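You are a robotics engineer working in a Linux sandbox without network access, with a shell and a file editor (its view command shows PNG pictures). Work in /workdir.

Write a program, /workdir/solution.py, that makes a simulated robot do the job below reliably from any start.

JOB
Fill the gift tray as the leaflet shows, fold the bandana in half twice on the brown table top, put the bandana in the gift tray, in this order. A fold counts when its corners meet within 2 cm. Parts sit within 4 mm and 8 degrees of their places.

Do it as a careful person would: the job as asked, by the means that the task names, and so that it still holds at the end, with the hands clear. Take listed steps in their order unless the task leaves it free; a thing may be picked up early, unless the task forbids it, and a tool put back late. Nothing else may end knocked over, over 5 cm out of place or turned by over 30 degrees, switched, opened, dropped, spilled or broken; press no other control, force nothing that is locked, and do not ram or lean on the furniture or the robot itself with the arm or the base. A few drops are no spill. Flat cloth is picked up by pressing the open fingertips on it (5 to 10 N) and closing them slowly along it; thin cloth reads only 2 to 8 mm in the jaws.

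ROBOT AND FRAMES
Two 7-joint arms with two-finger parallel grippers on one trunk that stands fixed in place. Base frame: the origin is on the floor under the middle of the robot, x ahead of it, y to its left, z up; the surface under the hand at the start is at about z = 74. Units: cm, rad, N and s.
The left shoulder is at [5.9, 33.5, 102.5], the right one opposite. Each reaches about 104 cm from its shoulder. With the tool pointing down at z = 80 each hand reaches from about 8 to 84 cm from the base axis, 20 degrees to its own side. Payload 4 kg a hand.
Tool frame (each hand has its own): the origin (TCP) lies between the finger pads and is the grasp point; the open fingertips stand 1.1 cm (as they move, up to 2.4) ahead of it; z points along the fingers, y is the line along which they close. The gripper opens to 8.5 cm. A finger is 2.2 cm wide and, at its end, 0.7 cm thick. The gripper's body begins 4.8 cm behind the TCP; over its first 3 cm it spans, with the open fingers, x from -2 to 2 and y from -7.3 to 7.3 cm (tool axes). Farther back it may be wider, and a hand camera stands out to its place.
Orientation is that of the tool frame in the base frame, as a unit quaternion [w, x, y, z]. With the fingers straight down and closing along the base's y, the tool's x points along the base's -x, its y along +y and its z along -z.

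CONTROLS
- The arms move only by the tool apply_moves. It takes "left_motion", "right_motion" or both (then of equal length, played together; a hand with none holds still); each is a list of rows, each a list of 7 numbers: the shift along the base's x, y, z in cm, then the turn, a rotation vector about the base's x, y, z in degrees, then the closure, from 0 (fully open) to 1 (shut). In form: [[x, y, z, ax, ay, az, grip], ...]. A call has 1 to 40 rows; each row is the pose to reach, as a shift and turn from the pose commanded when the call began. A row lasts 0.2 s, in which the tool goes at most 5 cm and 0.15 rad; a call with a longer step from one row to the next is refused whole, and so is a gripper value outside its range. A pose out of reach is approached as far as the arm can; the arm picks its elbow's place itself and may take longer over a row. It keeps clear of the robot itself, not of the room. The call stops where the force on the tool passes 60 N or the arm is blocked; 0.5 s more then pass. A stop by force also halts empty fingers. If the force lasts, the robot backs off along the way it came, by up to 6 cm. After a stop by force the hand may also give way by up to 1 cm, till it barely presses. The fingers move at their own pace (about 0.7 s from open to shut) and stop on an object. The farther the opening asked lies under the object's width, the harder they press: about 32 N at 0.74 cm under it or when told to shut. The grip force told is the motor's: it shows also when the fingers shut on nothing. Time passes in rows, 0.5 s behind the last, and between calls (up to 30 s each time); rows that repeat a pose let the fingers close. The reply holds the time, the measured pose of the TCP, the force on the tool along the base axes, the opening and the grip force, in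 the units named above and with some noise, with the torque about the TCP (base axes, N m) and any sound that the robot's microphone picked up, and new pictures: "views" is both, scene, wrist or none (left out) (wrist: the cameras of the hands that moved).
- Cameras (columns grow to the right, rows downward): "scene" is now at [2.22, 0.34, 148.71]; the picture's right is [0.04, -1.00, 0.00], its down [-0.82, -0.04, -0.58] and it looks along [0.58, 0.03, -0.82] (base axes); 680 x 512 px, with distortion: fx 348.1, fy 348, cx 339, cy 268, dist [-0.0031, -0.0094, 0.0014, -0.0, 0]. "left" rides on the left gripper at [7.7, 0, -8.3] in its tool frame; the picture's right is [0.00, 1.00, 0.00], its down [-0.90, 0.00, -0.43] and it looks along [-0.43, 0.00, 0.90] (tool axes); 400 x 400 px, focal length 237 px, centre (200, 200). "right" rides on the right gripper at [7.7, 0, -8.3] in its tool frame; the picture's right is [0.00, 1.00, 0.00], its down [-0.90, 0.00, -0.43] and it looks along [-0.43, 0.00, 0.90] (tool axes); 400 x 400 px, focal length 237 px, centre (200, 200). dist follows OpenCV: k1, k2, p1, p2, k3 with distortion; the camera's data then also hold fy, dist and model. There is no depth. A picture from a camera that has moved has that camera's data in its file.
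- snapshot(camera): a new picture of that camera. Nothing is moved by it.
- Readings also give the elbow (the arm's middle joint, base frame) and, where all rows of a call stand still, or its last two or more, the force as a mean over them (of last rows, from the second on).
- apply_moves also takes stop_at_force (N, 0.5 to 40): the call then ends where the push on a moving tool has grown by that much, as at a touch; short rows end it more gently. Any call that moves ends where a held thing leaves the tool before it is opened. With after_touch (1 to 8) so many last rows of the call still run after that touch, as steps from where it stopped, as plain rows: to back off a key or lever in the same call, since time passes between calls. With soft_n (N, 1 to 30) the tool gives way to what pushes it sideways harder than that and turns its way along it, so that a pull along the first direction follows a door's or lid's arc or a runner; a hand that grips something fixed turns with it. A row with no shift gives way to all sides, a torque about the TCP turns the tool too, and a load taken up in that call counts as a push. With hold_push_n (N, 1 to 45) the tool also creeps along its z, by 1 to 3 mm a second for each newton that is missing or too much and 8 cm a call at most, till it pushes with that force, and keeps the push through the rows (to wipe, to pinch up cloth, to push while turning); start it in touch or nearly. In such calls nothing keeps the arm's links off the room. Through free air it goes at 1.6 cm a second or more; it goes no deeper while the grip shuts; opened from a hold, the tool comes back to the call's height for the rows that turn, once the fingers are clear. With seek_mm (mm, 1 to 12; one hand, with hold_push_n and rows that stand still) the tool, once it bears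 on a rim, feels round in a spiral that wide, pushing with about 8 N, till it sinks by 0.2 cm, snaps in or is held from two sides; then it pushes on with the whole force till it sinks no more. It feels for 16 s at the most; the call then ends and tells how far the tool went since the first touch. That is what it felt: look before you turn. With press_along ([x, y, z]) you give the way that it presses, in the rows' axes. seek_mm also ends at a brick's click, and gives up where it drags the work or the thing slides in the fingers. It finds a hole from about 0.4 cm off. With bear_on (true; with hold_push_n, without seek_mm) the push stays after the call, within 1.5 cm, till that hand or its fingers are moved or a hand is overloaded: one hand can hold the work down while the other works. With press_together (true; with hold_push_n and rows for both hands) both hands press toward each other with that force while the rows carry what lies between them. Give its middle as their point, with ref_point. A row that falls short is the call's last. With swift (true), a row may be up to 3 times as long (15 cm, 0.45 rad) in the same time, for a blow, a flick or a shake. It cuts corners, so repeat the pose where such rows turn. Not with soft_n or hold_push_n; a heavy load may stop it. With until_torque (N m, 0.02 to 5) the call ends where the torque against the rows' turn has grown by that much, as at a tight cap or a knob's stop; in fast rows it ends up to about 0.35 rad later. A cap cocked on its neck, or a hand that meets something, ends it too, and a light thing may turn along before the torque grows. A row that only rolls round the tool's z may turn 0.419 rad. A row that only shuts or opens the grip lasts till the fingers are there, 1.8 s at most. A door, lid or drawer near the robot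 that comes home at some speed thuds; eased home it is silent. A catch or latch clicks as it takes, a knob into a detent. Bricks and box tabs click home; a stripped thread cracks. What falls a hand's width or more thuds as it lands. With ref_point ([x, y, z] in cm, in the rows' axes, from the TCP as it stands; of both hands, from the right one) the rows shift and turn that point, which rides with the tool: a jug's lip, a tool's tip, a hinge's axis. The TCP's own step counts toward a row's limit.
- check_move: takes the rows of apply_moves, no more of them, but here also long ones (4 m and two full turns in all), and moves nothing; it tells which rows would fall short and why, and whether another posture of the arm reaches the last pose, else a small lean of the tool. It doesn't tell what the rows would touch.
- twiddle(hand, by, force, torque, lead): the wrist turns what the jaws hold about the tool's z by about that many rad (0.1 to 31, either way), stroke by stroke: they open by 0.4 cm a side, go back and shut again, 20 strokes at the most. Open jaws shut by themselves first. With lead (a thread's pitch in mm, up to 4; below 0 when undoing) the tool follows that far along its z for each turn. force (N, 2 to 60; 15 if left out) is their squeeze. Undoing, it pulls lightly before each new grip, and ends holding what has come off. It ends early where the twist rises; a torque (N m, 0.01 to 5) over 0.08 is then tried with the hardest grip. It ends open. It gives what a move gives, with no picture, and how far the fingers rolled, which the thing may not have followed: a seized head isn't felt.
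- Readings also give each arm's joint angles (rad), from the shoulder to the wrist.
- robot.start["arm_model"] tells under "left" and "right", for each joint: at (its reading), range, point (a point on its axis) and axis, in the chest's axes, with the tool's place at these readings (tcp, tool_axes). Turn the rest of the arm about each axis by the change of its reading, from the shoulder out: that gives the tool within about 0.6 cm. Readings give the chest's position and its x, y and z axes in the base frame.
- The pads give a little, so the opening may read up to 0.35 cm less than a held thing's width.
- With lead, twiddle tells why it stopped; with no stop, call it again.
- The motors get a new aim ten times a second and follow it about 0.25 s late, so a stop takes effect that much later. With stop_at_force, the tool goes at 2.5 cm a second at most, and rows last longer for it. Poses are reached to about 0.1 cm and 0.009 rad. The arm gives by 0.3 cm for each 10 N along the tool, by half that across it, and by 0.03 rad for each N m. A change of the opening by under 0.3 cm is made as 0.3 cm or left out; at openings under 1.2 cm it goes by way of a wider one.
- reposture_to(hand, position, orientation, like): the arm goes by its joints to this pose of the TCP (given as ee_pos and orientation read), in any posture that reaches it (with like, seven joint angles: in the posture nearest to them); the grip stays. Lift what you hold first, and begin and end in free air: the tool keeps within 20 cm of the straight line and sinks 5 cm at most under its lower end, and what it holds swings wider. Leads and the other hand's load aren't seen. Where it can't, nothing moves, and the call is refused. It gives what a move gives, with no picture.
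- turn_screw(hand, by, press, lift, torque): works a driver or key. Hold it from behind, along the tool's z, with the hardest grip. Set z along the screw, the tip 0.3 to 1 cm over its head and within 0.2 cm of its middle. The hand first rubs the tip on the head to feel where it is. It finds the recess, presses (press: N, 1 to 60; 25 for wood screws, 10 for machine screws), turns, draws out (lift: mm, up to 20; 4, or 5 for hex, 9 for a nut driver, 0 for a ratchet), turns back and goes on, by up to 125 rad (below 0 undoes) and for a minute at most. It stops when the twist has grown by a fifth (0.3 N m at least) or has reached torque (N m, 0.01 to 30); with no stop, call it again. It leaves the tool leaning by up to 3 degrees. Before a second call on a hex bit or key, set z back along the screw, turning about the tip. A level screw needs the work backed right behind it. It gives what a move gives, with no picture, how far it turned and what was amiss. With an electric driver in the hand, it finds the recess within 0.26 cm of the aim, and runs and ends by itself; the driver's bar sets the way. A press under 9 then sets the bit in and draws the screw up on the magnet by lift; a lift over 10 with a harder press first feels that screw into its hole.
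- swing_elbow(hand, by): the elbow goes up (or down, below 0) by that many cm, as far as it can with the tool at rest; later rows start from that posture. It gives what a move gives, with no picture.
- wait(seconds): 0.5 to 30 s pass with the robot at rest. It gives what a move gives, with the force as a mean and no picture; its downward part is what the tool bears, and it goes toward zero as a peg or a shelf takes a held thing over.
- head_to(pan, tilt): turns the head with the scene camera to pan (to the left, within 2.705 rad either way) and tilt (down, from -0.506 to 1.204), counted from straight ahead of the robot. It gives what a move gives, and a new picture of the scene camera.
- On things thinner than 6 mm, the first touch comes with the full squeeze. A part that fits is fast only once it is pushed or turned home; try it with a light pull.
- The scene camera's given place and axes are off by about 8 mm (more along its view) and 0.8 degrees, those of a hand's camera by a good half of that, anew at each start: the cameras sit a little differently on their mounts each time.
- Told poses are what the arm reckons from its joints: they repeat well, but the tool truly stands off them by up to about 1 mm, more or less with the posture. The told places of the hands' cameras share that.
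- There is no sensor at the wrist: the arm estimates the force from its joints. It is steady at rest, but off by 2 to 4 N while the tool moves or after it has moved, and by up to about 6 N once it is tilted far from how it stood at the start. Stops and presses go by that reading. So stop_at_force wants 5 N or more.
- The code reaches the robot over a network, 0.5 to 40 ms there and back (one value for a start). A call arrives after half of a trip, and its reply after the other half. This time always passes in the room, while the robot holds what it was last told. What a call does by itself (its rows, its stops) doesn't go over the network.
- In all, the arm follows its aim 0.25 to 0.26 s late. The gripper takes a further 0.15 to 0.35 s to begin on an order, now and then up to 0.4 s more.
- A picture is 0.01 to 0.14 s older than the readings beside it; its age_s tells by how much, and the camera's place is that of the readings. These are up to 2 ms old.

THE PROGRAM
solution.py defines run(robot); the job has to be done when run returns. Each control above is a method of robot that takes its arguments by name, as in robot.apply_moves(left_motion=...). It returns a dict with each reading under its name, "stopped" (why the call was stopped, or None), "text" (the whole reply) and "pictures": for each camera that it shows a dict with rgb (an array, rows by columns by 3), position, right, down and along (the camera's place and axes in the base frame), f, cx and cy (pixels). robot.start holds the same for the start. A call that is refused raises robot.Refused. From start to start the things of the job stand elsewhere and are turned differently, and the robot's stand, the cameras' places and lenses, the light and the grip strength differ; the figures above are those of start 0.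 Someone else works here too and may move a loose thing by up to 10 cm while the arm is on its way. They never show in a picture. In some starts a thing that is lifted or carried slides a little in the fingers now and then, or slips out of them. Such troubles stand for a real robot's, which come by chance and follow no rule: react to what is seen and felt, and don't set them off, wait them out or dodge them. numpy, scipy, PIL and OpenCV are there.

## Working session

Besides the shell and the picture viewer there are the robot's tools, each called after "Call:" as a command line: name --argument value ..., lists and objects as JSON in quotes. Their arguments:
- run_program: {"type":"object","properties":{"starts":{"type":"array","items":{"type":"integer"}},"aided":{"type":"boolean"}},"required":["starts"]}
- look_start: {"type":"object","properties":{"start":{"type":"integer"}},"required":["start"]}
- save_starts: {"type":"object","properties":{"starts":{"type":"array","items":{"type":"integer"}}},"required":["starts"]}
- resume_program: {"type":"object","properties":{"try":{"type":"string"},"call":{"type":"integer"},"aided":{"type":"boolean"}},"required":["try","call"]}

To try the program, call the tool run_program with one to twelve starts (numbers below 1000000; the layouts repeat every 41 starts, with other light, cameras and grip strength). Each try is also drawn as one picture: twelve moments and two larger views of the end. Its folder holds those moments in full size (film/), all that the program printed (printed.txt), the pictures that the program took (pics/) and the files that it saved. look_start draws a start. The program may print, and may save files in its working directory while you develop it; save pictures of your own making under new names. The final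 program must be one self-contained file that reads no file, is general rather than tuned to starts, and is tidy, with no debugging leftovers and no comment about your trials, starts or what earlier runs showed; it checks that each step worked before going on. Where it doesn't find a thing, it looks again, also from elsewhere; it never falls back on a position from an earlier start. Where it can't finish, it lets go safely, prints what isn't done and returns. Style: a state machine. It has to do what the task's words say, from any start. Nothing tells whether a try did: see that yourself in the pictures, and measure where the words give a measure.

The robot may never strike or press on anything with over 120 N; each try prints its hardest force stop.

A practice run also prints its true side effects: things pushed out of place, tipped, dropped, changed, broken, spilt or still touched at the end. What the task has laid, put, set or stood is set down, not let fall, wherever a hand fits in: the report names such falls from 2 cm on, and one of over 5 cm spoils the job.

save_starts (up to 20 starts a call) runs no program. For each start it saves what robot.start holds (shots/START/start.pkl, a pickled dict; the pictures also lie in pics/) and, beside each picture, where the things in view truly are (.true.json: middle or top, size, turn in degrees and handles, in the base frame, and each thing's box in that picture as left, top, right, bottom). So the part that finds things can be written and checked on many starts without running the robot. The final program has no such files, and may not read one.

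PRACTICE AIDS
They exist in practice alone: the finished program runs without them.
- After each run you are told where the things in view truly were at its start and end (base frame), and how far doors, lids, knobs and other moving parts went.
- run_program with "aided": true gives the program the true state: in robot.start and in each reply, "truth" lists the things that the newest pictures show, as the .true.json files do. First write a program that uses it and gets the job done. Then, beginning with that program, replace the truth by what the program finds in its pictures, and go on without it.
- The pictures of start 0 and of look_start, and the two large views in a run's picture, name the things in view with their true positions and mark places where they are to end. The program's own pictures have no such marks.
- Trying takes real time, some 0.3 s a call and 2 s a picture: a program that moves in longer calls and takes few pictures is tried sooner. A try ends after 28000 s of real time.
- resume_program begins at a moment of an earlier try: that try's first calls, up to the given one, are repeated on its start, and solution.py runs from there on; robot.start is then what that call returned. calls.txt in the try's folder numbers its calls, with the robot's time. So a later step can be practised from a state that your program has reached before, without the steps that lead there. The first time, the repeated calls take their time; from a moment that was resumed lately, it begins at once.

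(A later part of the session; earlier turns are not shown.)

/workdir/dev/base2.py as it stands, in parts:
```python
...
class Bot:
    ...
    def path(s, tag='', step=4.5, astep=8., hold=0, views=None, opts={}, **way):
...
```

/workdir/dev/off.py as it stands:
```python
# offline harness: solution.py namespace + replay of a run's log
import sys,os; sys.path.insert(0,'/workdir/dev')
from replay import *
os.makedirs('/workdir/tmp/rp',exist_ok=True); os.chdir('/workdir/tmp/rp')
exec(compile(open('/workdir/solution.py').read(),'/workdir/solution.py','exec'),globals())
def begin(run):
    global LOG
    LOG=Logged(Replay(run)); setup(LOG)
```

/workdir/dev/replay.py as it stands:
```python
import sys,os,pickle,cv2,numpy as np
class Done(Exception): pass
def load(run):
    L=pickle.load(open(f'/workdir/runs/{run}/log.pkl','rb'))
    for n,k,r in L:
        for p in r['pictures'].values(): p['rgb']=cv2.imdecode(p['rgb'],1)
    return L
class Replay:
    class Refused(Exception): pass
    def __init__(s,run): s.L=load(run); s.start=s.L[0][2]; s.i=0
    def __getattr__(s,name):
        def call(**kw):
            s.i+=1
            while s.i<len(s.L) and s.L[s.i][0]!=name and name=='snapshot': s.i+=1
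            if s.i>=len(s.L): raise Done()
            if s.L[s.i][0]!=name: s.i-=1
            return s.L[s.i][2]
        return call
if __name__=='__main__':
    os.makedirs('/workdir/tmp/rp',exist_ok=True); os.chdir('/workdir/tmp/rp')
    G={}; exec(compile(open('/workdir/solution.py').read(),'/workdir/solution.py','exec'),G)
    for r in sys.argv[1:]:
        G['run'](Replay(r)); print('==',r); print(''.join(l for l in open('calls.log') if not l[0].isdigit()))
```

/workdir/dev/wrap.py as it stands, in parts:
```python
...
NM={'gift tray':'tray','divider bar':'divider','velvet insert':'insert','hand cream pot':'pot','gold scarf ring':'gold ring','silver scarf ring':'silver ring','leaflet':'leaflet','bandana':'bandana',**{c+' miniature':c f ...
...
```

Call:
run_program --starts '[55,62,48,57,66,50]' --aided true

```text
start 55: the program ran to its end; ended at 499 s after 262 calls; force stops 0; side effects: none; picture: runs/093_start55/film.png
truly, at the start (base frame, cm): gift tray middle [70.1, -54.0, 75.5], turned 91.0 degrees; divider bar middle [89.7, -17.2, 75.8], turned -89.0 degrees; velvet insert middle [72.8, -19.7, 77.3], turned -94.0 degrees; yellow miniature middle [51.4, -33.8, 76.5], turned -14.0 degrees; green miniature middle [69.7, -33.4, 76.5], turned 41.0 degrees; blue miniature middle [59.4, -13.3, 76.5], turned -1.0 degrees; pink miniature middle [63.3, -4.5, 76.5], turned 94.0 degrees; hand cream pot middle [62.8, -37.4, 75.6], turned -79.0 degrees; gold scarf ring middle [61.5, -29.9, 74.7], turned -162.0 degrees; silver scarf ring middle [60.5, -21.1, 74.7], turned 87.0 degrees; bandana middle [71.7, 18.8, 74.2], its own corners [[55.3, 34.8, 74.2], [55.2, 3.0, 74.1], [87.8, 2.0, 74.3], [88.4, 35.0, 74.1]], 94% lying open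; brown table top top [85.5, -13.0, 74.0], turned -90.0 degrees; gift tray top [73.9, -53.9, 74.4], turned 91.0 degrees
truly, at the end (base frame, cm): gift tray middle [69.6, -54.4, 75.5], turned 91.0 degrees; divider bar middle [62.8, -54.6, 76.2], turned -89.0 degrees; velvet insert middle [58.7, -54.6, 77.7], turned 91.0 degrees; yellow miniature middle [58.9, -62.8, 79.1], turned -89.0 degrees; green miniature middle [58.8, -59.8, 79.1], turned -89.0 degrees; blue miniature middle [58.7, -56.6, 79.1], turned -89.0 degrees; pink miniature middle [58.6, -53.5, 79.1], turned 91.0 degrees; hand cream pot middle [58.5, -49.9, 78.2], turned -77.0 degrees; gold scarf ring middle [58.5, -46.3, 78.9], turned -170.0 degrees; silver scarf ring middle [58.5, -46.3, 80.4], turned 79.0 degrees; bandana middle [74.3, -54.0, 75.0], its own corners [[82.3, -60.8, 75.4], [83.4, -60.3, 76.6], [83.4, -59.4, 76.3], [82.0, -61.1, 75.4]], 26% lying open; brown table top top [85.5, -13.0, 74.0], turned -90.0 degrees; gift tray top [73.4, -54.3, 74.4], turned 91.0 degrees
ok

! seen0 pairs 32.8(32.8 -0.4 -0.1) 32.8(-0.6 -32.8 -0.1) top 75.5 0.0
! crease 3.0 [-14.52   0.     1.  ] [14.52  0.   -1.  ] [ 70.64   6.65 178.95] [ 54.   4. 180.]
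! pinch at 16.3 16.3 -16.5 -16.5 in 1.3 1.3 1.2 1.4 tilt 0.33 w 0.22 0.25
! sym 1.8 -0.16 0.90
! sym -1.1 1.44 0.98
! hang pairs 0.8(0.7 0.1 0.3) 1.3(1.1 -0.2 0.6) top 91.8 0.22 0.25
! laid pairs 0.4(0.3 0.0 0.2) 0.4(0.3 -0.1 0.2) top 76.2 0.22 0.25
! seen1 pairs 0.4(0.4 0.0 0.2) 0.5(0.4 -0.1 0.2) top 75.0
! crease 7.9 [ 4.75 10.   -1.  ] [-4.95 35.    1.  ] [ 60.78   4.26 270.62] [ 62.     8.   270.62]
! pinch at -16.7 16.7 16.8 -16.7 in 2.6 2.6 2.8 2.7 tilt 0.18 w 0.36 0.32
! sym 0.6 0.20 0.99
! sym 0.8 0.12 0.99
! hang 1.4 al 0.2 -0.1 -0.6 0.4 sd 0.5 0.1 -0.5 -0.1 z -0.2 -0.3 0.1 0.3 top 92.9 0.36 0.32
! laid 1.5 al 0.4 0.2 -0.9 0.3 sd 0.4 0.1 -0.4 -0.1 top 77.5 0.36 0.32
! seen2 1.5 al 0.5 0.2 -0.9 0.2 sd 0.4 0.2 -0.4 -0.1 top 76.0
! crease 4.0 [ 0 15  1] [ 62.77  10.29 -90.4 ] [  70.05  -54.51 -178.7 ]
! pinch at -11.9 -11.6 -10.6 -11.7 in -1.0 -1.8 -1.7 -0.9 tilt -19.14 w 0.4
! hang 3.0 al 0.3 -0.1 -0.4 0.2 sd 0.3 0.1 0.0 -0.5 z 0.9 -0.8 -1.5 1.4 top 97.2 0.4
! laid 2.4 al -0.1 0.2 0.2 -0.2 sd -0.5 0.3 1.2 -0.9 z -0.5 0.6 0.5 -0.5 top 78.4 0.4
! seen2 2.3 al -0.1 0.2 0.2 -0.2 sd -0.5 0.3 1.2 -0.9 z -0.6 0.6 0.4 -0.5 top 77.8
! seen2 2.4 al -0.5 0.6 0.6 -0.8 sd -0.4 0.1 1.0 -0.7 z -0.5 0.7 0.4 -0.5 top 76.6 0.0
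! END divider -0.08 -0.13 -0.00 insert -0.01 0.04 -0.00 | cloth 2.4 at 0.3 -0.8 top 76.6 real 949

start 62: the program ran to its end; ended at 451 s after 246 calls; force stops 0; side effects: none; picture: runs/093_start62/film.png
truly, at the start (base frame, cm): gift tray middle [61.3, -56.4, 75.5], turned -19.0 degrees; divider bar middle [60.6, -5.7, 75.8], turned -4.0 degrees; velvet insert middle [65.2, -22.6, 77.3], turned 76.0 degrees; yellow miniature middle [77.8, -21.7, 76.5], turned 79.0 degrees; green miniature middle [56.2, -17.1, 76.5], turned 89.0 degrees; blue miniature middle [55.1, -10.3, 76.5], turned 134.0 degrees; pink miniature middle [60.5, -36.6, 76.5], turned 151.0 degrees; hand cream pot middle [42.3, -25.4, 75.6], turned 55.0 degrees; gold scarf ring middle [51.0, -19.7, 74.7], turned 124.0 degrees; silver scarf ring middle [51.7, -24.7, 74.7], turned 171.0 degrees; bandana middle [60.0, 13.9, 74.2], its own corners [[42.5, 28.6, 74.2], [44.8, -3.0, 74.1], [77.3, -1.6, 74.3], [75.5, 31.4, 74.1]], 94% lying open; brown table top top [75.5, -13.0, 74.0], turned -90.0 degrees; gift tray top [60.0, -60.0, 74.4], turned -19.0 degrees
truly, at the end (base frame, cm): gift tray middle [61.8, -56.1, 75.5], turned -19.0 degrees; divider bar middle [64.0, -49.7, 76.2], turned -19.0 degrees; velvet insert middle [65.4, -45.8, 77.7], turned -19.0 degrees; yellow miniature middle [57.6, -43.1, 79.1], turned -20.0 degrees; green miniature middle [60.6, -44.2, 79.1], turned -19.0 degrees; blue miniature middle [63.6, -45.1, 79.1], turned 161.0 degrees; pink miniature middle [66.5, -46.1, 79.1], turned 161.0 degrees; hand cream pot middle [69.9, -47.3, 78.2], turned 54.0 degrees; silver scarf ring middle [73.4, -48.4, 80.4], turned 176.0 degrees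; bandana middle [59.8, -60.6, 74.8], its own corners [[49.7, -65.8, 74.8], [49.8, -65.9, 74.6], [50.2, -65.9, 74.5], [49.6, -65.6, 75.0]], 26% lying open; brown table top top [75.5, -13.0, 74.0], turned -90.0 degrees; gift tray top [60.5, -59.7, 74.4], turned -19.0 degrees
ok
0
! draw [59.95 13.64] -86 [60.18  6.7 ] -90 [-0.15 -0.21]
! seen0 pairs 32.7(32.7 1.6 -0.1) 32.8(1.2 -32.8 -0.1) top 75.5 0.0
! crease 2.5 [-14.49   0.     1.  ] [14.49  0.   -1.  ] [ 59.8    7.81 182.18] [ 54.   4. 180.]
! pinch at 16.3 16.3 -16.6 -16.5 in 1.2 1.3 1.3 1.2 tilt 0.49 w 0.28 0.25
! sym 1.3 0.44 0.94
! sym -1.8 0.08 0.94
! hang pairs 0.5(0.5 0.1 0.1) 2.0(1.9 -0.3 0.5) top 91.8 0.28 0.25
! laid pairs 0.4(0.3 0.0 0.2) 0.4(0.2 -0.2 0.3) top 76.1 0.28 0.25
! seen1 pairs 0.4(0.2 -0.2 0.3) 0.4(0.4 0.0 0.2) top 75.1
! crease 5.2 [ 4.76  0.   -1.  ] [-4.96 25.    1.  ] [ 60.79   4.06 270.29] [ 52.     4.   270.29]
! pinch at -16.8 16.6 16.8 -16.8 in 2.9 2.6 2.9 3.1 tilt -0.22 w 0.37 0.37
! sym -0.9 -0.36 0.97
! sym 0.0 0.08 0.98
! hang 1.3 al 0.2 0.0 -0.7 0.5 sd 0.3 0.1 -0.3 -0.1 z -0.1 -0.2 -0.0 0.4 top 92.8 0.37 0.37
! laid 1.1 al 0.4 0.1 -0.7 0.2 sd 0.2 0.1 -0.3 -0.1 top 77.6 0.37 0.37
! seen2 1.1 al 0.4 0.1 -0.7 0.2 sd 0.2 0.1 -0.2 -0.0 top 76.0
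! crease 1.6 [0 0 1] [ 52.42   6.12 -90.2 ] [  61.56  -56.53 -289.38]
! pinch at -11.8 -11.5 -10.8 -11.7 in -0.8 -0.8 -0.7 -0.7 tilt -19.75 w 0.65
! hang 1.8 al 0.0 -0.1 -0.2 0.3 sd -0.1 -0.1 0.7 -0.5 z 0.2 -0.1 -0.6 0.6 top 97.6 0.53
! laid 0.8 al 0.1 0.0 0.0 -0.1 sd -0.1 0.0 0.3 -0.2 top 78.1 0.53
! seen2 0.8 al 0.1 0.0 -0.0 -0.1 sd -0.1 -0.0 0.4 -0.3 top 77.2
! seen2 0.8 al 0.0 0.1 -0.0 -0.1 sd -0.1 0.0 0.4 -0.3 top 76.6 0.0
! END divider -0.00 -0.16 -0.00 insert 0.05 0.05 -0.00 | cloth 0.8 at -0.4 -1.0 top 76.6 real 917

start 48: the program ran to its end; ended at 1111 s after 494 calls; force stops 0; side effects: none; picture: runs/093_start48/film.png
truly, at the start (base frame, cm): gift tray middle [71.5, -43.1, 75.5], turned -87.0 degrees; divider bar middle [73.5, -10.2, 75.8], turned -85.0 degrees; velvet insert middle [65.7, -14.4, 77.3], turned -87.0 degrees; yellow miniature middle [54.0, -24.9, 76.5], turned -10.0 degrees; green miniature middle [85.4, -10.3, 76.5], turned -1.0 degrees; blue miniature middle [51.4, -20.3, 76.5], turned -172.0 degrees; pink miniature middle [55.2, -16.7, 76.5], turned 81.0 degrees; hand cream pot middle [53.5, -7.3, 75.6], turned 42.0 degrees; gold scarf ring middle [65.4, 3.3, 74.7], turned -68.0 degrees; silver scarf ring middle [87.1, -4.9, 74.7], turned -6.0 degrees; bandana middle [62.2, 27.2, 74.2], its own corners [[44.5, 41.7, 74.2], [47.2, 10.1, 74.1], [79.7, 11.9, 74.3], [77.4, 44.9, 74.1]], 94% lying open; brown table top top [80.5, -3.0, 74.0], turned -90.0 degrees; gift tray top [67.7, -43.3, 74.4], turned -87.0 degrees
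truly, at the end (base frame, cm): gift tray middle [61.8, -39.2, 75.5], turned -87.0 degrees; divider bar middle [68.6, -38.8, 76.2], turned 93.0 degrees; velvet insert middle [72.7, -38.6, 77.7], turned -86.0 degrees; yellow miniature middle [72.2, -30.5, 79.1], turned -87.0 degrees; green miniature middle [72.3, -33.6, 79.1], turned -87.0 degrees; blue miniature middle [72.5, -36.7, 79.1], turned 94.0 degrees; pink miniature middle [72.7, -39.8, 79.1], turned 94.0 degrees; hand cream pot middle [73.0, -43.4, 78.2], turned 39.0 degrees; gold scarf ring middle [73.2, -46.9, 78.9], turned -102.0 degrees; silver scarf ring middle [73.1, -47.0, 80.4], turned 13.0 degrees; bandana middle [58.3, -39.3, 75.0], its own corners [[65.3, -30.8, 74.8], [66.5, -31.3, 74.7], [66.7, -31.3, 74.5], [65.4, -31.1, 75.0]], 25% lying open; brown table top top [80.5, -3.0, 74.0], turned -90.0 degrees; gift tray top [58.0, -39.4, 74.4], turned -87.0 degrees
ok
-0.1) 32.6(32.5 1.8 0.2) top 76.0
! draw [62.17 27.  ] -85 [62.07  5.1 ] -93 [12.54  7.84]
! seen0 pairs 32.8(32.8 -0.3 -0.1) 32.8(-0.6 -32.8 -0.1) top 75.5 0.0
! crease 2.5 [-14.56   0.     1.  ] [14.56  0.   -1.  ] [ 61.26   6.28 179.3 ] [ 54.   4. 180.]
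! pinch at 16.1 16.3 -16.6 -16.7 in 1.1 1.3 1.4 1.3 tilt -0.00 w 0.23 0.23
! sym 1.4 0.44 0.89
! sym -1.4 0.16 0.95
! hang pairs 0.8(0.8 0.2 0.2) 1.4(1.3 -0.3 0.5) top 91.8 0.23 0.23
! laid pairs 0.4(0.3 0.1 0.2) 0.4(0.3 -0.1 0.3) top 76.1 0.23 0.23
! seen1 pairs 0.4(0.2 -0.1 0.3) 0.4(0.4 0.0 0.2) top 74.9
! crease 5.2 [ 4.77  0.   -1.  ] [-4.97 25.    1.  ] [ 60.64   4.24 270.83] [ 56.     8.   270.83]
! pinch at -16.6 16.8 16.9 -16.6 in 2.6 2.7 2.8 2.7 tilt -0.21 w 0.35 0.35
! sym -0.6 -0.36 0.97
! sym 0.2 -0.12 0.98
! hang 1.9 al 0.1 -0.3 -0.9 1.0 sd 0.3 -0.0 -0.2 -0.0 top 93.0 0.35 0.35
! laid 0.9 al 0.3 0.0 -0.5 0.2 sd 0.2 0.1 -0.2 -0.1 top 77.4 0.35 0.35
! seen2 1.0 al 0.4 -0.0 -0.6 0.2 sd 0.2 0.1 -0.2 -0.1 top 76.2
! crease 1.2 [ 0  0 -1] [ 56.46  10.58 -89.55] [ 57.9  -42.7  -86.63]
! pinch at -11.4 -11.0 -10.4 -11.2 in -0.2 -0.3 -0.3 -0.2 tilt -19.75 w 0.52
! hang 2.4 al 0.4 -0.5 -0.9 0.9 sd 0.3 -0.6 -0.6 0.9 top 97.2 0.49
! laid 1.6 al 0.4 -0.5 -0.4 0.4 sd 0.7 -0.5 -0.7 0.6 top 78.6 0.49
! seen2 1.6 al 0.4 -0.5 -0.4 0.4 sd 0.7 -0.5 -0.7 0.6 top 77.9
! seen2 1.5 al 0.4 -0.2 -0.2 0.1 sd 0.7 -0.5 -0.7 0.6 top 77.1 0.0
! END insert -0.03 0.06 -0.00 silver ring 0.02 -0.19 0.00 | cloth 1.5 at -0.1 0.4 top 77.1 real 1896

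start 57: the program ran to its end; ended at 514 s after 276 calls; force stops 0; side effects: none; picture: runs/093_start57/film.png
truly, at the start (base frame, cm): gift tray middle [68.5, -52.2, 75.5], turned 162.0 degrees; divider bar middle [79.5, -14.0, 75.8], turned 94.0 degrees; velvet insert middle [66.1, -21.8, 77.3], turned -92.0 degrees; yellow miniature middle [70.1, -3.1, 76.5], turned 1.0 degrees; green miniature middle [49.0, -12.9, 76.5], turned -26.0 degrees; blue miniature middle [57.0, -7.7, 76.5], turned 171.0 degrees; pink miniature middle [71.5, -6.9, 76.5], turned 145.0 degrees; hand cream pot middle [57.4, -30.4, 75.6], turned 122.0 degrees; gold scarf ring middle [54.9, -13.9, 74.7], turned -158.0 degrees; silver scarf ring middle [55.7, -22.6, 74.7], turned -134.0 degrees; bandana middle [63.6, 16.2, 74.2], its own corners [[47.9, 32.8, 74.2], [46.5, 1.1, 74.1], [79.0, -1.3, 74.3], [80.9, 31.8, 74.1]], 94% lying open; brown table top top [80.5, -13.0, 74.0], turned -90.0 degrees; gift tray top [69.7, -48.6, 74.4], turned 162.0 degrees
truly, at the end (base frame, cm): gift tray middle [61.8, -52.7, 75.5], turned 162.0 degrees; divider bar middle [59.7, -59.1, 76.2], turned 162.0 degrees; velvet insert middle [58.2, -63.0, 77.7], turned 162.0 degrees; yellow miniature middle [66.0, -65.6, 79.1], turned -18.0 degrees; green miniature middle [63.0, -64.7, 79.1], turned -18.0 degrees; blue miniature middle [60.2, -63.7, 79.1], turned 162.0 degrees; pink miniature middle [57.2, -62.7, 79.1], turned 162.0 degrees; hand cream pot middle [53.8, -61.5, 78.2], turned 118.0 degrees; gold scarf ring middle [50.3, -60.4, 78.9], turned -168.0 degrees; silver scarf ring middle [50.4, -60.3, 80.4], turned -134.0 degrees; bandana middle [63.5, -47.9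, 74.8], its own corners [[73.7, -42.8, 74.8], [73.7, -43.0, 74.6], [73.7, -43.1, 74.5], [73.8, -43.0, 75.0]], 25% lying open; brown table top top [80.5, -13.0, 74.0], turned -90.0 degrees; gift tray top [63.0, -49.0, 74.4], turned 162.0 degrees
ok
  5.86] -89 [0.25 0.21]
! seen0 pairs 32.8(0.5 -32.8 -0.1) 32.8(32.8 0.8 -0.1) top 75.4 0.0
! crease 2.5 [-14.52   0.     1.  ] [14.52  0.   -1.  ] [ 63.39   7.04 181.12] [ 54.   4. 180.]
! pinch at 16.2 16.3 -16.6 -16.6 in 1.3 1.3 1.4 1.3 tilt 0.32 w 0.23 0.29
! sym 2.1 0.00 0.94
! sym -1.4 1.44 0.97
! hang pairs 0.8(0.8 0.1 0.1) 1.4(1.3 -0.2 0.5) top 91.8 0.23 0.29
! laid pairs 0.4(0.3 0.0 0.2) 0.4(0.2 -0.1 0.3) top 76.2 0.23 0.29
! seen1 pairs 0.4(0.3 0.0 0.2) 0.4(0.2 -0.1 0.3) top 74.9
! crease 5.8 [ 4.77  0.   -1.  ] [-4.97 25.    1.  ] [ 60.66   4.14 270.52] [ 58.     8.   270.52]
! pinch at -16.7 16.7 16.8 -16.7 in 2.9 2.7 2.8 3.0 tilt -0.28 w 0.39 0.36
! sym -0.2 -0.08 0.93
! sym -0.4 -0.04 1.00
! hang 1.5 al 0.3 -0.0 -0.8 0.6 sd 0.3 0.1 -0.2 -0.2 z -0.2 -0.3 0.0 0.4 top 92.9 0.36 0.36
! laid 1.1 al 0.4 0.1 -0.6 0.2 sd 0.2 0.2 -0.2 -0.1 top 77.6 0.39 0.36
! seen2 1.1 al 0.4 0.1 -0.6 0.2 sd 0.2 0.2 -0.3 -0.1 top 76.0
! crease 1.3 [ 0  0 -1] [ 58.38  10.5  -91.65] [  61.79  -52.18 -107.98]
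! pinch at -11.6 -11.3 -10.7 -11.4 in -1.2 -1.2 -1.1 -1.2 tilt -20.18 w 0.65
! hang 1.5 al 0.1 0.1 -0.7 0.5 sd -0.0 0.4 0.0 -0.3 z -0.0 -0.3 -0.3 0.6 top 97.0 0.65
! laid 0.5 al 0.2 -0.0 -0.1 -0.0 sd 0.1 0.0 -0.0 -0.1 top 78.1 0.65
! seen2 0.5 al 0.2 -0.0 -0.1 -0.0 sd 0.1 0.0 -0.0 -0.1 top 77.2
! seen2 0.5 al 0.2 -0.0 -0.1 -0.0 sd 0.1 0.0 -0.0 -0.1 top 76.6 0.0
! END divider 0.02 -0.19 -0.00 insert 0.24 0.05 -0.00 silver ring -0.14 -0.16 0.00 | cloth 0.5 at -0.1 -1.2 top 76.6 real 974

start 66: the program ran to its end; ended at 106 s after 53 calls; force stops 0; side effects: none; picture: runs/093_start66/film.png
truly, at the start (base frame, cm): gift tray middle [71.8, -50.7, 75.5], turned -75.0 degrees; divider bar middle [85.6, -23.8, 75.8], turned -94.0 degrees; velvet insert middle [71.1, -18.6, 77.3], turned -78.0 degrees; yellow miniature middle [78.6, -28.4, 76.5], turned 80.0 degrees; green miniature middle [50.1, -34.6, 76.5], turned 139.0 degrees; blue miniature middle [56.7, -11.7, 76.5], turned -170.0 degrees; pink miniature middle [59.8, -22.2, 76.5], turned -94.0 degrees; hand cream pot middle [58.3, -32.9, 75.6], turned 0.0 degrees; gold scarf ring middle [53.7, -20.1, 74.7], turned -81.0 degrees; silver scarf ring middle [61.3, -6.4, 74.7], turned -113.0 degrees; bandana middle [70.2, 19.2, 74.2], its own corners [[52.3, 33.4, 74.2], [55.4, 1.8, 74.1], [87.9, 4.1, 74.3], [85.2, 37.0, 74.1]], 94% lying open; brown table top top [85.5, -13.0, 74.0], turned -90.0 degrees; gift tray top [68.2, -51.7, 74.4], turned -75.0 degrees
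truly, at the end (base frame, cm): gift tray middle [70.8, -76.6, 75.5], turned -99.0 degrees; divider bar middle [54.2, -71.6, 76.7], turned -171.0 degrees; velvet insert middle [71.1, -18.6, 77.3], turned -78.0 degrees; yellow miniature middle [78.5, -28.0, 76.5], turned 80.0 degrees; green miniature middle [50.1, -34.6, 76.5], turned 139.0 degrees; blue miniature middle [56.7, -11.7, 76.5], turned -170.0 degrees; pink miniature middle [59.8, -22.2, 76.5], turned -94.0 degrees; hand cream pot middle [58.3, -32.9, 75.6], turned 0.0 degrees; gold scarf ring middle [53.7, -20.1, 74.7], turned -81.0 degrees; silver scarf ring middle [61.3, -6.4, 74.7], turned -113.0 degrees; bandana middle [70.2, 19.2, 74.2], its own corners [[52.3, 33.4, 74.2], [55.4, 1.8, 74.1], [87.9, 4.1, 74.3], [85.2, 37.0, 74.1]], 94% lying open; brown table top top [85.5, -13.0, 74.0], turned -90.0 degrees
ok
! shift [-15.   0.   0.]
! seat_part divider the right hand was stopped: the arm fell short
! recover divider the right hand was stopped: the arm fell short
! recover divider the right hand was stopped: the arm fell short
! recover divider the right hand was stopped: stopped in row 3 (right hand): the arm was blocked; the comman
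! recover divider the right hand was stopped: the arm fell short
! recover divider the right hand was stopped: the arm fell short
! recover divider the right hand was stopped: the arm fell short
! recover divider the right hand was stopped: the arm fell short
! GAVE UP seating the divider
! END divider -2.34 -24.11 0.50 insert -57.33 -19.64 -0.40 yellow 18.93 5.28 -2.60 green 16.38 -23.87 -2.60 blue -7.74 -12.65 -2.60 pink 0.07 -11.80 -2.60 pot 6.58 -15.49 -2.60 gold ring -10.54 -17.33 -4.20 silver ring -22.36 -7.05 -5.70 | cloth 46.1 at -94.5 -11.7 top 76.0 real 164

start 50: the program ran to its end; ended at 557 s after 295 calls; force stops 0; side effects: none; picture: runs/093_start50/film.png
truly, at the start (base frame, cm): gift tray middle [51.5, -42.2, 75.5], turned 81.0 degrees; divider bar middle [62.1, -12.8, 75.8], turned -87.0 degrees; velvet insert middle [55.1, -13.9, 77.3], turned -96.0 degrees; yellow miniature middle [30.9, -15.3, 76.5], turned -148.0 degrees; green miniature middle [36.0, -12.3, 76.5], turned -60.0 degrees; blue miniature middle [70.9, -17.2, 76.5], turned -170.0 degrees; pink miniature middle [72.3, -12.8, 76.5], turned -102.0 degrees; hand cream pot middle [40.0, -24.3, 75.6], turned -89.0 degrees; gold scarf ring middle [44.2, -12.0, 74.7], turned 147.0 degrees; silver scarf ring middle [43.2, -0.3, 74.7], turned 105.0 degrees; bandana middle [54.0, 23.3, 74.2], its own corners [[33.1, 32.6, 74.2], [44.1, 2.8, 74.1], [74.9, 13.1, 74.3], [64.1, 44.3, 74.1]], 94% lying open; brown table top top [65.5, -8.0, 74.0], turned -90.0 degrees; gift tray top [55.3, -42.8, 74.4], turned 81.0 degrees; leaflet middle [87.1, -39.5, 87.3], turned -93.0 degrees
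truly, at the end (base frame, cm): gift tray middle [51.1, -41.8, 75.5], turned 80.0 degrees; divider bar middle [44.4, -40.6, 76.2], turned -100.0 degrees; velvet insert middle [40.3, -39.9, 77.7], turned 80.0 degrees; yellow miniature middle [38.8, -47.9, 79.1], turned 80.0 degrees; green miniature middle [39.3, -44.8, 79.1], turned -100.0 degrees; blue miniature middle [39.9, -41.9, 79.1], turned 81.0 degrees; pink miniature middle [40.4, -38.8, 79.1], turned -100.0 degrees; hand cream pot middle [41.0, -35.2, 78.2], turned -99.0 degrees; gold scarf ring middle [41.6, -31.6, 78.9], turned 147.0 degrees; silver scarf ring middle [41.6, -31.6, 80.4], turned 119.0 degrees; bandana middle [54.8, -41.5, 74.8], its own corners [[63.1, -33.6, 74.8], [63.1, -33.7, 74.6], [63.3, -33.8, 74.5], [63.4, -34.6, 75.0]], 25% lying open; brown table top top [65.5, -8.0, 74.0], turned -90.0 degrees; gift tray top [54.8, -42.4, 74.4], turned 80.0 degrees
ok
(1.0 0.0 0.3) 1.8(1.7 -0.3 0.5) top 91.8 0.23 0.23
! laid pairs 0.5(0.4 -0.1 0.2) 0.5(0.5 -0.1 0.2) top 76.2 0.23 0.23
! seen1 pairs 0.4(0.3 -0.2 0.2) 0.5(0.5 0.0 0.1) top 75.2
! crease 4.7 [ 4.79  0.   -1.  ] [-4.99 25.    1.  ] [ 60.79   4.07 270.44] [ 52.     8.   270.44]
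! pinch at -16.6 16.8 17.0 -16.6 in 2.6 2.7 2.9 2.8 tilt -0.14 w 0.39 0.37
! sym 0.4 -0.04 0.94
! sym -0.5 -0.04 1.00
! hang 1.4 al 0.2 -0.0 -0.6 0.5 sd 0.2 0.2 -0.1 -0.3 z -0.2 -0.2 -0.2 0.5 top 92.8 0.39 0.37
! laid 0.8 al 0.3 -0.0 -0.4 0.2 sd -0.0 0.3 -0.0 -0.2 top 77.6 0.39 0.37
! seen2 0.8 al 0.3 -0.0 -0.4 0.2 sd 0.0 0.2 -0.1 -0.2 top 75.7
! crease 1.0 [ 0  0 -1] [ 52.66  10.43 -90.63] [ 54.28 -45.87 -99.68]
! pinch at -11.6 -11.3 -10.9 -11.5 in -1.5 -1.5 -1.5 -1.1 tilt -19.86 w 0.71
! hang 2.9 al 0.7 -0.7 -1.3 1.3 sd -0.1 0.1 -0.0 0.1 z -0.0 -0.2 -0.5 0.8 top 97.6 0.69
! laid 0.8 al 0.2 0.1 0.1 -0.4 sd 0.0 0.0 -0.2 0.1 top 78.1 0.71
! seen2 0.7 al 0.1 0.1 0.1 -0.3 sd 0.0 0.1 -0.2 -0.0 top 77.1
! seen2 0.9 al 0.2 0.2 0.1 -0.5 sd 0.1 0.2 -0.1 -0.3 top 76.8 0.0
! seen2 0.9 al 0.2 0.2 0.1 -0.5 sd 0.1 0.2 -0.1 -0.3 top 76.8 0.0
! seen2 1.0 al 0.3 0.2 0.1 -0.6 sd 0.1 0.2 -0.1 -0.3 top 76.8 0.0
! seen2 1.0 al 0.3 0.2 0.1 -0.6 sd 0.1 0.2 -0.1 -0.3 top 76.8 0.0
! seen2 1.0 al 0.3 0.2 0.1 -0.6 sd 0.2 0.2 -0.1 -0.3 top 76.8 0.0
! GAVE UP laying the bandana in its bed
! END insert -0.00 0.11 -0.00 green 0.10 0.13 -0.00 gold ring 0.01 0.16 0.00 silver ring 0.01 0.16 0.00 | cloth 1.1 at 0.9 0.3 top 76.8 real 1087
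```

```bash
cd /workdir; awk '/STATE fetch_tray/{f=1} f' runs/093_start66/calls.log | grep -v '^  File\|^    \|Traceback\|Trouble:' | head -60 | cut -c1-190; grep '^!\|^STATE' runs/093_start48/calls.log | cut -c1-120 | head -90 | tr '\n' ';'
```

```text
STATE fetch_tray None 0
! shift [-15.   0.   0.]
15 apply t48.2 r75  r[20] [ 57.89 -41.45  91.58] F[-0.8, 0.3, -0.1] w3.6 g0.0 q[ 0.7  1.1 -0.1] 
16 apply t50.6 r79  r[7] [ 56.8  -48.67  84.65] F[-1.3, -0.7, 0.1] w2.33 g0.0 q[ 0.8  1.1 -0.5] 
17 snaps t0.0 r79 camera=right 
  confirm tray 52 1.0 [-0.01 -0.01 -0.  ]
18 apply t51.4 r81  r[1] [ 56.82 -48.63  80.84] F[-0.5, -0.6, -0.1] w2.33 g0.1 q[ 0.8  1.  -0.5] 
19 apply t53.2 r83 stop_at_force=7 r[7] [ 56.79 -48.56  78.81] F[-0.6, -0.5, 1.4] w2.33 g0.1 q[ 0.8  1.  -0.4] stopped in row 6 (right hand): the force on the tool changed by as much as was 
20 apply t53.9 r84  r[1] [ 56.79 -48.55  78.81] F[-0.5, -0.7, 0.3] w2.33 g0.1 q[ 0.8  1.  -0.4] 
21 apply t55.7 r87  r[6] [ 56.75 -48.63  85.77] F[-0.4, -0.3, -0.3] w2.33 g0.0 q[ 0.8  1.1 -0.5] 
22 apply t57.4 r89  r[6] [ 67.88 -49.58  97.66] F[-1.0, -0.8, -0.2] w2.33 g0.2 q[ 0.9  1.3 -0.7] 
23 snaps t0.0 r90 camera=right 
  confirm tray 19 0.21 [ 0.08  0.24 -0.  ]
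  found tray 60739 1.0 70 1.0 [ 75.41 -55.87  73.99] -76.9
STATE next_part None 0
STATE take_part divider 0
  plan divider 26.5 [-5.6  0.   3.7] lean [27.09 40.87] [ 10.19 -43.83] yaw 77 283
24 apply t61.4 r95  r[12] [ 81.69 -33.66  82.18] F[0.6, -1.7, -0.2] w3.73 g0.0 q[ 0.4  1.2 -0.9] 
25 snaps t0.0 r96 camera=right 
  confirm divider 92 0.91 [ 0.09  0.27 -0.01]
  confirm yellow 67 0.97 [-0.02  0.3   0.  ]
26 apply t63.0 r98  r[1] [ 83.02 -31.5   80.19] F[0.2, -1.4, 0.0] w3.73 g0.1 q[ 0.4  1.2 -0.9] 
27 apply t66.3 r102 stop_at_force=7 r[10] [ 84.77 -28.84  77.69] F[0.0, -1.7, 0.9] w3.73 g0.3 q[ 0.4  1.1 -0.9] 
28 apply t67.6 r104  r[1] [ 84.78 -28.89  77.73] F[1.8, -0.9, 2.4] w1.2 g34.9 q[ 0.4  1.1 -0.9] 
  take [0.04 0.11 0.09] width 1.2 34.9
29 apply t68.5 r106  r[2] [ 84.77 -28.89  79.08] F[-1.4, -0.9, -1.4] w1.2 g34.7 q[ 0.4  1.2 -0.9] 
STATE seat_part divider 0
30 apply t74.5 r117  r[27] [ 81.51 -44.38  90.38] F[-0.9, 2.3, -0.9] w1.2 g35.2 q[0.8 1.2 1.1] 
31 apply t76.6 r121  r[8] [ 80.92 -48.87  90.77] F[-0.7, 0.7, 1.3] w1.2 g34.8 q[0.8 1.3 1.8] 
32 snaps t0.0 r122 camera=right 
  held 16 0.27 [0. 0. 0.] [0. 0. 0.]
  host 12 0.27 [-0.12 -0.2   0.01] [-0.01  0.01  0.54]
33 apply t78.5 r125  r[5] [ 83.86 -48.15  89.74] F[-1.7, 1.2, 0.6] w1.2 g34.9 q[0.8 1.5 1.8] 
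seat_part: the right hand was stopped: the arm fell short
! seat_part divider the right hand was stopped: the arm fell short
STATE recover divider 0
34 apply t81.0 r129  r[8] [ 71.45 -54.61  97.74] F[2.0, 0.1, 0.0] w1.2 g34.6 q[0.4 1.4 2.3] 
35 snaps t0.0 r130 camera=right 
  confirm tray 9 0.07 [ 0.   -0.22  0.  ]
  found tray 19041 0.8 96 0.89 [ 72.71 -68.24  73.99] -105.1
36 apply t82.8 r134  r[3] [ 71.57 -54.86  91.66] F[-6.5, -2.7, 31.5] w1.2 g34.3 q[0.4 1.2 2.3] 
recover: the right hand was stopped: the arm fell short
! recover divider the right hand was stopped: the arm fell short
STATE recover divider 1
37 apply t84.2 r136  r[4] [ 68.94 -66.1   94.91] F[0.4, -1.7, 0.9] w1.25 g34.5 q[0.4 1.4 2.4] 
recover: the right hand was stopped: the arm fell short
! recover divider the right hand was stopped: the arm fell short
STATE recover divider 2
38 apply t85.1 r137  r[2] [ 68.93 -66.25  97.65] F[-1.5, -1.4, -1.0] w1.25 g35.1 q[0.4 1.5 2.4] 
39 snaps t0.0 r138 camera=right 
  confirm tray 20 0.24 [-0.41 -0.11 -0.  ]
  found tray 26605 0.84 101 0.91 [ 70.76 -76.62  73.99] -98.6
40 apply t87.3 r141  r[3] [ 69.25 -67.07  93.34] F[-2.2, -0.5, 3.1] w1.2 g35.2 q[0.4 1.3 2.4] stopped in row 3 (right hand): the arm was blocked; the commanded pose is now the measured
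recover: the right hand was stopped: stopped in row 3 (right hand): the arm was blocked; the commanded pose is now the measured one
! recover divider the right hand was stopped: stopped in row 3 (right hand): the arm was blocked; the comman
STATE recover divider 3
41 apply t88.6 r143  r[3] [ 63.93 -72.14  96.29] F[-1.2, 0.6, 0.0] w1.2 g34.7 q[0.4 1.  2.5] 
42 snaps t0.0 r144 camera=right 
  confirm tray 129 0.96 [ 0.02  0.01 -0.  ]
43 apply t89.8 r145  r[3] [ 63.95 -72.62  90.86] F[-3.2, -0.7, 21.1] w1.2 g34.5 q[0.4 0.8 2.6] 
STATE survey None 0;STATE find_parts None 0;STATE fetch_tray None 0;! shift [-10.34   3.76   0.  ];STATE next_part None 0;STATE take_part divider 0;STATE seat_part divider 0;! rim divider 0 1.23;! rim divider 1 1.98;! rim divider 2 1.88;STATE set_part_down divider 0;! set down divider [46. -5. 74.] -0.25;STATE take_part divider 1;STATE seat_part divider 1;! rim divider 0 1.23;! rim divider 1 1.22;! rim divider 2 1.24;STATE set_part_down divider 1;! set down divider [46. -5. 74.] -0.24;STATE take_part divider 2;STATE seat_part divider 2;! rim divider 0 1.21;! rim divider 1 1.27;! rim divider 2 1.22;STATE set_part_down divider 2;! set down divider [46. -5. 74.] -0.06;STATE take_part divider 3;STATE seat_part divider 3;! rim divider 0 1.19;! rim divider 1 1.19;! rim divider 2 1.21;STATE set_part_down divider 3;! set down divider [46. -5. 74.] -0.21;STATE take_part divider 4;STATE seat_part divider 4;! rim divider 0 1.22;! rim divider 1 1.21;! rim divider 2 1.22;STATE set_part_down divider 4;! set down divider [46. -5. 74.] -0.34;STATE take_part divider 5;STATE seat_part divider 5;! rim divider 0 1.95;! rim divider 1 1.9;STATE check_part divider 0;STATE next_part divider 0;STATE take_part insert 0;STATE seat_part insert 0;STATE check_part insert 0;STATE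 next_part insert 0;STATE take_part yellow 0;STATE seat_part yellow 0;STATE check_part yellow 0;STATE next_part yellow 0;STATE take_part green 0;STATE seat_part green 0;STATE check_part green 0;STATE next_part green 0;STATE take_part blue 0;STATE seat_part blue 0;STATE check_part blue 0;STATE next_part blue 0;STATE take_part pink 0;STATE seat_part pink 0;STATE check_part pink 0;STATE next_part pink 0;STATE take_part pot 0;STATE seat_part pot 0;STATE check_part pot 0;STATE next_part pot 0;STATE take_part gold ring 0;STATE seat_part gold ring 0;STATE check_part gold ring 0;STATE next_part gold ring 0;STATE take_part silver ring 0;STATE seat_part silver ring 0;STATE check_part silver ring 0;STATE next_part silver ring 0;STATE check_tray None 0;STATE check_bandana None 0;! seen0 pairs 31.7(2.7 -31.6 -0.1) 32.6(32.5 1.8 0.2) top 76.0;STATE draw_bandana None 0;! draw [62.17 27.  ] -85 [62.07  5.1 ] -93 [12.54  7.84];STATE check_bandana None 1;! seen0 pairs 32.8(32.8 -0.3 -0.1) 32.8(-0.6 -32.8 -0.1) top 75.5 0.0;STATE fold_once None 0;! crease 2.5 [-14.56   0.     1.  ] [14.56  0.   -1.  ] [ 61.26   6.28 179.3 ] [ 54.   4. 180.];! pinch at 16.1 16.3 -16.6 -16.7 in 1.1 1.3 1.4 1.3 tilt -0.00 w 0.23 0.23;! sym 1.4 0.44 0.89;! sym -1.4 0.16 0.95;
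```

View /workdir/runs/093_start66/film.png

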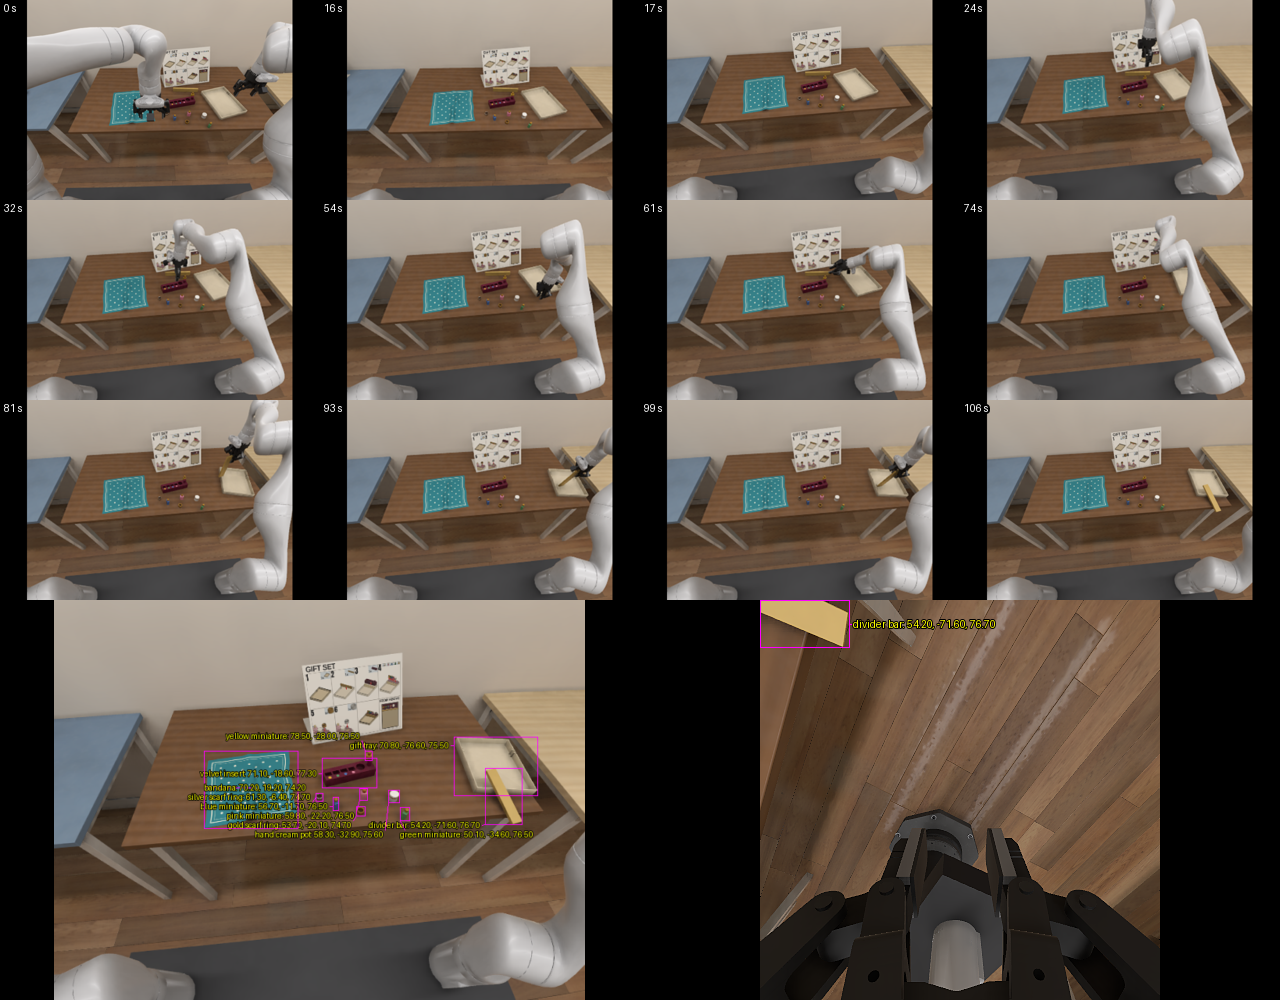

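```bash
cd /workdir && cat > tmp/t5.py <<'E'
import sys; sys.path.insert(0,'/workdir/dev')
from off import *
run=sys.argv[1]; L=load(run); names=sys.argv[2].split(',')
ims=[]
for i in map(int,sys.argv[3:]):
    r=L[i][2]
    for t in r.get('truth',[]):
        if NM.get(t['name']) in names and 'centre' in t: print(i,t['name'],t['centre'],t.get('yaw'),t.get('tilt'),t.get('foot_top_z',''))
    ims.append(cv2.resize(list(r['pictures'].values())[0]['rgb'][:,:,::-1],(500,500),interpolation=cv2.INTER_CUBIC))
cv2.imwrite('/workdir/tmp/m.png',np.hstack(ims))
E
python tmp/t5.py 093_start66 tray,divider 14 17 23 32;  awk '/STATE fetch_tray/{f=1} f' runs/093_start48/calls.log | head -64 | cut -c1-150
```

```text
14 gift tray [71.8, -50.7, 75.5] -75.0 0 [74.0, 77.0]
14 divider bar [85.6, -23.8, 75.8] -94.0 0 [74.0, 77.6]
17 gift tray [71.8, -50.7, 75.5] -75.0 0 [74.0, 77.0]
17 divider bar [85.6, -23.8, 75.8] -94.0 0 [74.0, 77.6]
23 gift tray [75.4, -55.9, 75.5] -77.0 0 [74.0, 77.0]
23 divider bar [85.6, -23.8, 75.8] -94.0 0 [74.0, 77.6]
32 gift tray [72.7, -68.2, 75.5] -105.0 0 [74.0, 77.0]
32 divider bar [81.8, -52.8, 84.7] 103.0 35 [77.2, 92.1]
STATE fetch_tray None 0
! shift [-10.34   3.76   0.  ]
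15 apply t48.7 r84  r[20] [ 58.64 -29.56  92.31] F[2.0, 0.2, 2.0] w4.03 g0.0 q[ 0.6  1.2 -0.3] 
16 apply t51.5 r87  r[9] [ 57.14 -37.85  84.78] F[1.3, -1.0, 2.5] w2.32 g0.1 q[ 0.8  1.  -0.9] 
17 snaps t0.0 r88 camera=right 
  confirm tray 56 1.0 [-0.03  0.08 -0.  ]
18 apply t52.3 r89  r[1] [ 57.13 -37.9   80.72] F[1.3, -1.5, 3.8] w2.32 g0.1 q[ 0.7  1.  -0.9] 
19 apply t54.8 r92 stop_at_force=7 r[6] [ 57.15 -37.79  77.83] F[1.3, -1.8, 1.6] w2.32 g0.0 q[ 0.7  0.9 -0.9] 
20 apply t55.9 r94  r[1] [ 57.14 -37.9   77.83] F[1.3, -2.0, 1.7] w0.41 g22.6 q[ 0.7  0.9 -0.9] 
21 apply t59.4 r99  r[15] [ 46.81 -34.07  77.82] F[3.6, -3.0, 4.0] w0.41 g23.2 q[ 0.7  0.7 -0.8] 
22 apply t60.5 r100  r[1] [ 46.79 -34.06  77.72] F[2.3, -1.9, 1.7] w2.41 g0.1 q[ 0.7  0.7 -0.8] 
23 apply t62.2 r103  r[6] [ 46.85 -34.07  84.76] F[-0.5, -1.7, 1.0] w2.41 g0.0 q[ 0.8  0.8 -0.9] 
24 apply t63.9 r105  r[6] [ 60.99 -39.22  97.89] F[0.3, -0.2, 1.3] w2.41 g0.1 q[ 0.8  1.4 -1. ] 
25 snaps t0.0 r106 camera=right 
  confirm tray 98 1.0 [-0.1   0.04 -0.02]
STATE next_part None 0
STATE take_part divider 0
  plan divider 2.6 [-2.47  0.    3.44] lean [-0.94  9.95] [-0.52  9.99] yaw 95 93
26 apply t66.8 r110  r[10] [ 73.63 -13.81  84.4 ] F[1.7, -1.0, 2.9] w2.67 g0.1 q[ 0.7  1.5 -1.5] 
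27 snaps t0.0 r111 camera=right 
  confirm divider 118 0.94 [-0.01  0.04 -0.  ]
  confirm insert 207 0.93 [0.01 0.01 0.01]
  confirm green 75 0.9 [ 0.04  0.06 -0.  ]
  confirm silver ring 47 1.0 [ 0.05 -0.01 -0.  ]
28 apply t67.7 r112  r[1] [ 73.65 -13.14  81.59] F[0.2, -0.9, 3.3] w2.67 g0.1 q[ 0.7  1.4 -1.5] 
29 apply t70.2 r114 stop_at_force=7 r[10] [ 73.46 -12.62  77.14] F[1.2, -0.4, 1.3] w2.67 g0.0 q[ 0.6  1.4 -1.4] 
30 apply t71.3 r116  r[1] [ 73.47 -12.62  77.15] F[1.2, -0.4, 1.5] w1.19 g25.9 q[ 0.6  1.4 -1.4] 
  take [-0.04 -0.09 -0.28] width 1.19 25.9
31 apply t72.3 r118  r[2] [ 73.47 -12.63  78.7 ] F[1.6, -0.6, 0.2] w1.19 g25.9 q[ 0.6  1.4 -1.4] 
STATE seat_part divider 0
32 apply t75.8 r123  r[11] [ 68.04 -41.26  90.1 ] F[0.5, -0.7, 0.1] w1.19 g26.2 q[ 0.7  1.5 -1. ] 
33 snaps t0.0 r124 camera=right 
  held 62 0.87 [-0.12  0.09  0.03] [ 0.29 -0.    0.29]
  host 72 0.89 [-0.06  0.   -0.03] [-0.01 -0.02  0.1 ]
34 apply t78.3 r128  r[5] [ 75.09 -41.21  84.13] F[0.3, 1.5, 1.2] w1.19 g25.4 q[ 0.7  1.6 -1.2] 
35 apply t83.6 r137 stop_at_force=18 r[22] [ 75.19 -41.08  80.17] F[0.8, -1.4, 4.4] w1.19 g26.1 q[ 0.6  1.5 -1.1] stopped in row 22 (right hand): the 
  level 0.04 [0.8, -1.4, 4.4]
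36 apply t85.3 r140  r[5] [ 67.95 -41.44  90.38] F[2.4, -0.4, 1.7] w1.19 g26.0 q[ 0.7  1.5 -1. ] 
37 snaps t0.0 r141 camera=right 
  held 64 0.84 [-0.03  0.    0.  ] [0.19 0.   0.16]
  host 70 0.82 [ 0.03  0.01 -0.01] [ 0.   -0.01  0.06]
38 apply t86.9 r143  r[5] [ 68.16 -41.51  82.97] F[0.3, -2.3, 1.8] w1.19 g25.8 q[ 0.6  1.4 -1. ] 
39 apply t88.6 r145 stop_at_force=6 r[6] [ 68.12 -41.54  81.11] F[2.3, -1.2, 2.4] w1.19 g25.7 q[ 0.6  1.4 -0.9] 
40 apply t97.1 r155 stop_at_force=14 r[40] [ 68.08 -41.81  80.34] F[1.2, -0.1, 1.7] w1.19 g25.7 q[ 0.6  1.3 -0.9] 
41 apply t104.6 r163 stop_at_force=14 r[35] [ 68.21 -41.82  79.9 ] F[0.6, -0.4, 3.1] w1.19 g25.7 q[ 0.6  1.3 -0.9] 
42 apply t106.6 r166 stop_at_force=6 r[11] [ 68.25 -41.82  79.09] F[0.9, 0.4, 4.4] w1.19 g25.3 q[ 0.6  1.3 -0.9] stopped in row 7 (right hand): the fo
  seat divider 1.23 [0.9, 0.4, 4.4]
! rim divider 0 1.23
43 apply t108.3 r168  r[6] [ 68.01 -41.56  84.47] F[-0.1, -1.5, -0.1] w1.19 g26.3 q[ 0.6  1.4 -1. ] 
44 apply t110.5 r171  r[7] [ 75.09 -41.05  84.39] F[1.1, -1.1, 0.9] w1.19 g26.0 q[ 0.6  1.6 -1.2] 
45 apply t115.2 r177 stop_at_force=18 r[21] [ 75.23 -41.18  80.06] F[-0.7, -3.8, 14.5] w1.19 g25.9 q[ 0.6  1.5 -1.1] 
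  level -0.4 [-0.7, -3.8, 14.5]
46 apply t116.9 r179  r[5] [ 68.04 -41.41  89.41] F[2.2, -1.6, 0.9] w1.19 g25.6 q[ 0.7  1.5 -1. ] 
47 snaps t0.0 r180 camera=right 
  held 50 0.88 [ 0.02  0.02 -0.01] [-0.01  0.   -0.15]
  host 58 0.72 [-0.05 -0.05 -0.01] [-0.   -0.   -0.43]
48 apply t118.5 r182  r[5] [ 68.04 -41.52  82.85] F[0.2, -1.7, 2.1] w1.19 g25.8 q[ 0.6  1.3 -1. ] 
49 apply t120.2 r184 stop_at_force=6 r[6] [ 68.07 -41.63  80.97] F[1.1, -1.4, 1.2] w1.19 g25.9 q[ 0.6  1.4 -0.9] 
50 apply t128.7 r193 stop_at_force=14 r[40] [ 68.04 -41.81  80.21] F[1.7, 0.1, 0.2] w1.19 g26.4 q[ 0.6  1.3 -0.9] 
51 apply t136.4 r202 stop_at_force=14 r[36] [ 68.1  -42.02  79.85] F[2.2, -0.4, 1.4] w1.19 g25.6 q[ 0.6  1.3 -0.9] 
52 apply t137.7 r205 stop_at_force=6 r[11] [ 68.12 -42.01  79.72] F[1.4, 0.0, 2.6] w1.19 g26.0 q[ 0.6  1.3 -0.9] stopped in row 4 (right hand): the fo
  seat divider 1.98 [1.4, 0.0, 2.6]
! rim divider 1 1.98
53 apply t139.2 r207  r[5] [ 68.   -41.56  84.29] F[1.4, -0.8, 1.3] w1.19 g25.4 q[ 0.6  1.4 -1. ] 
```

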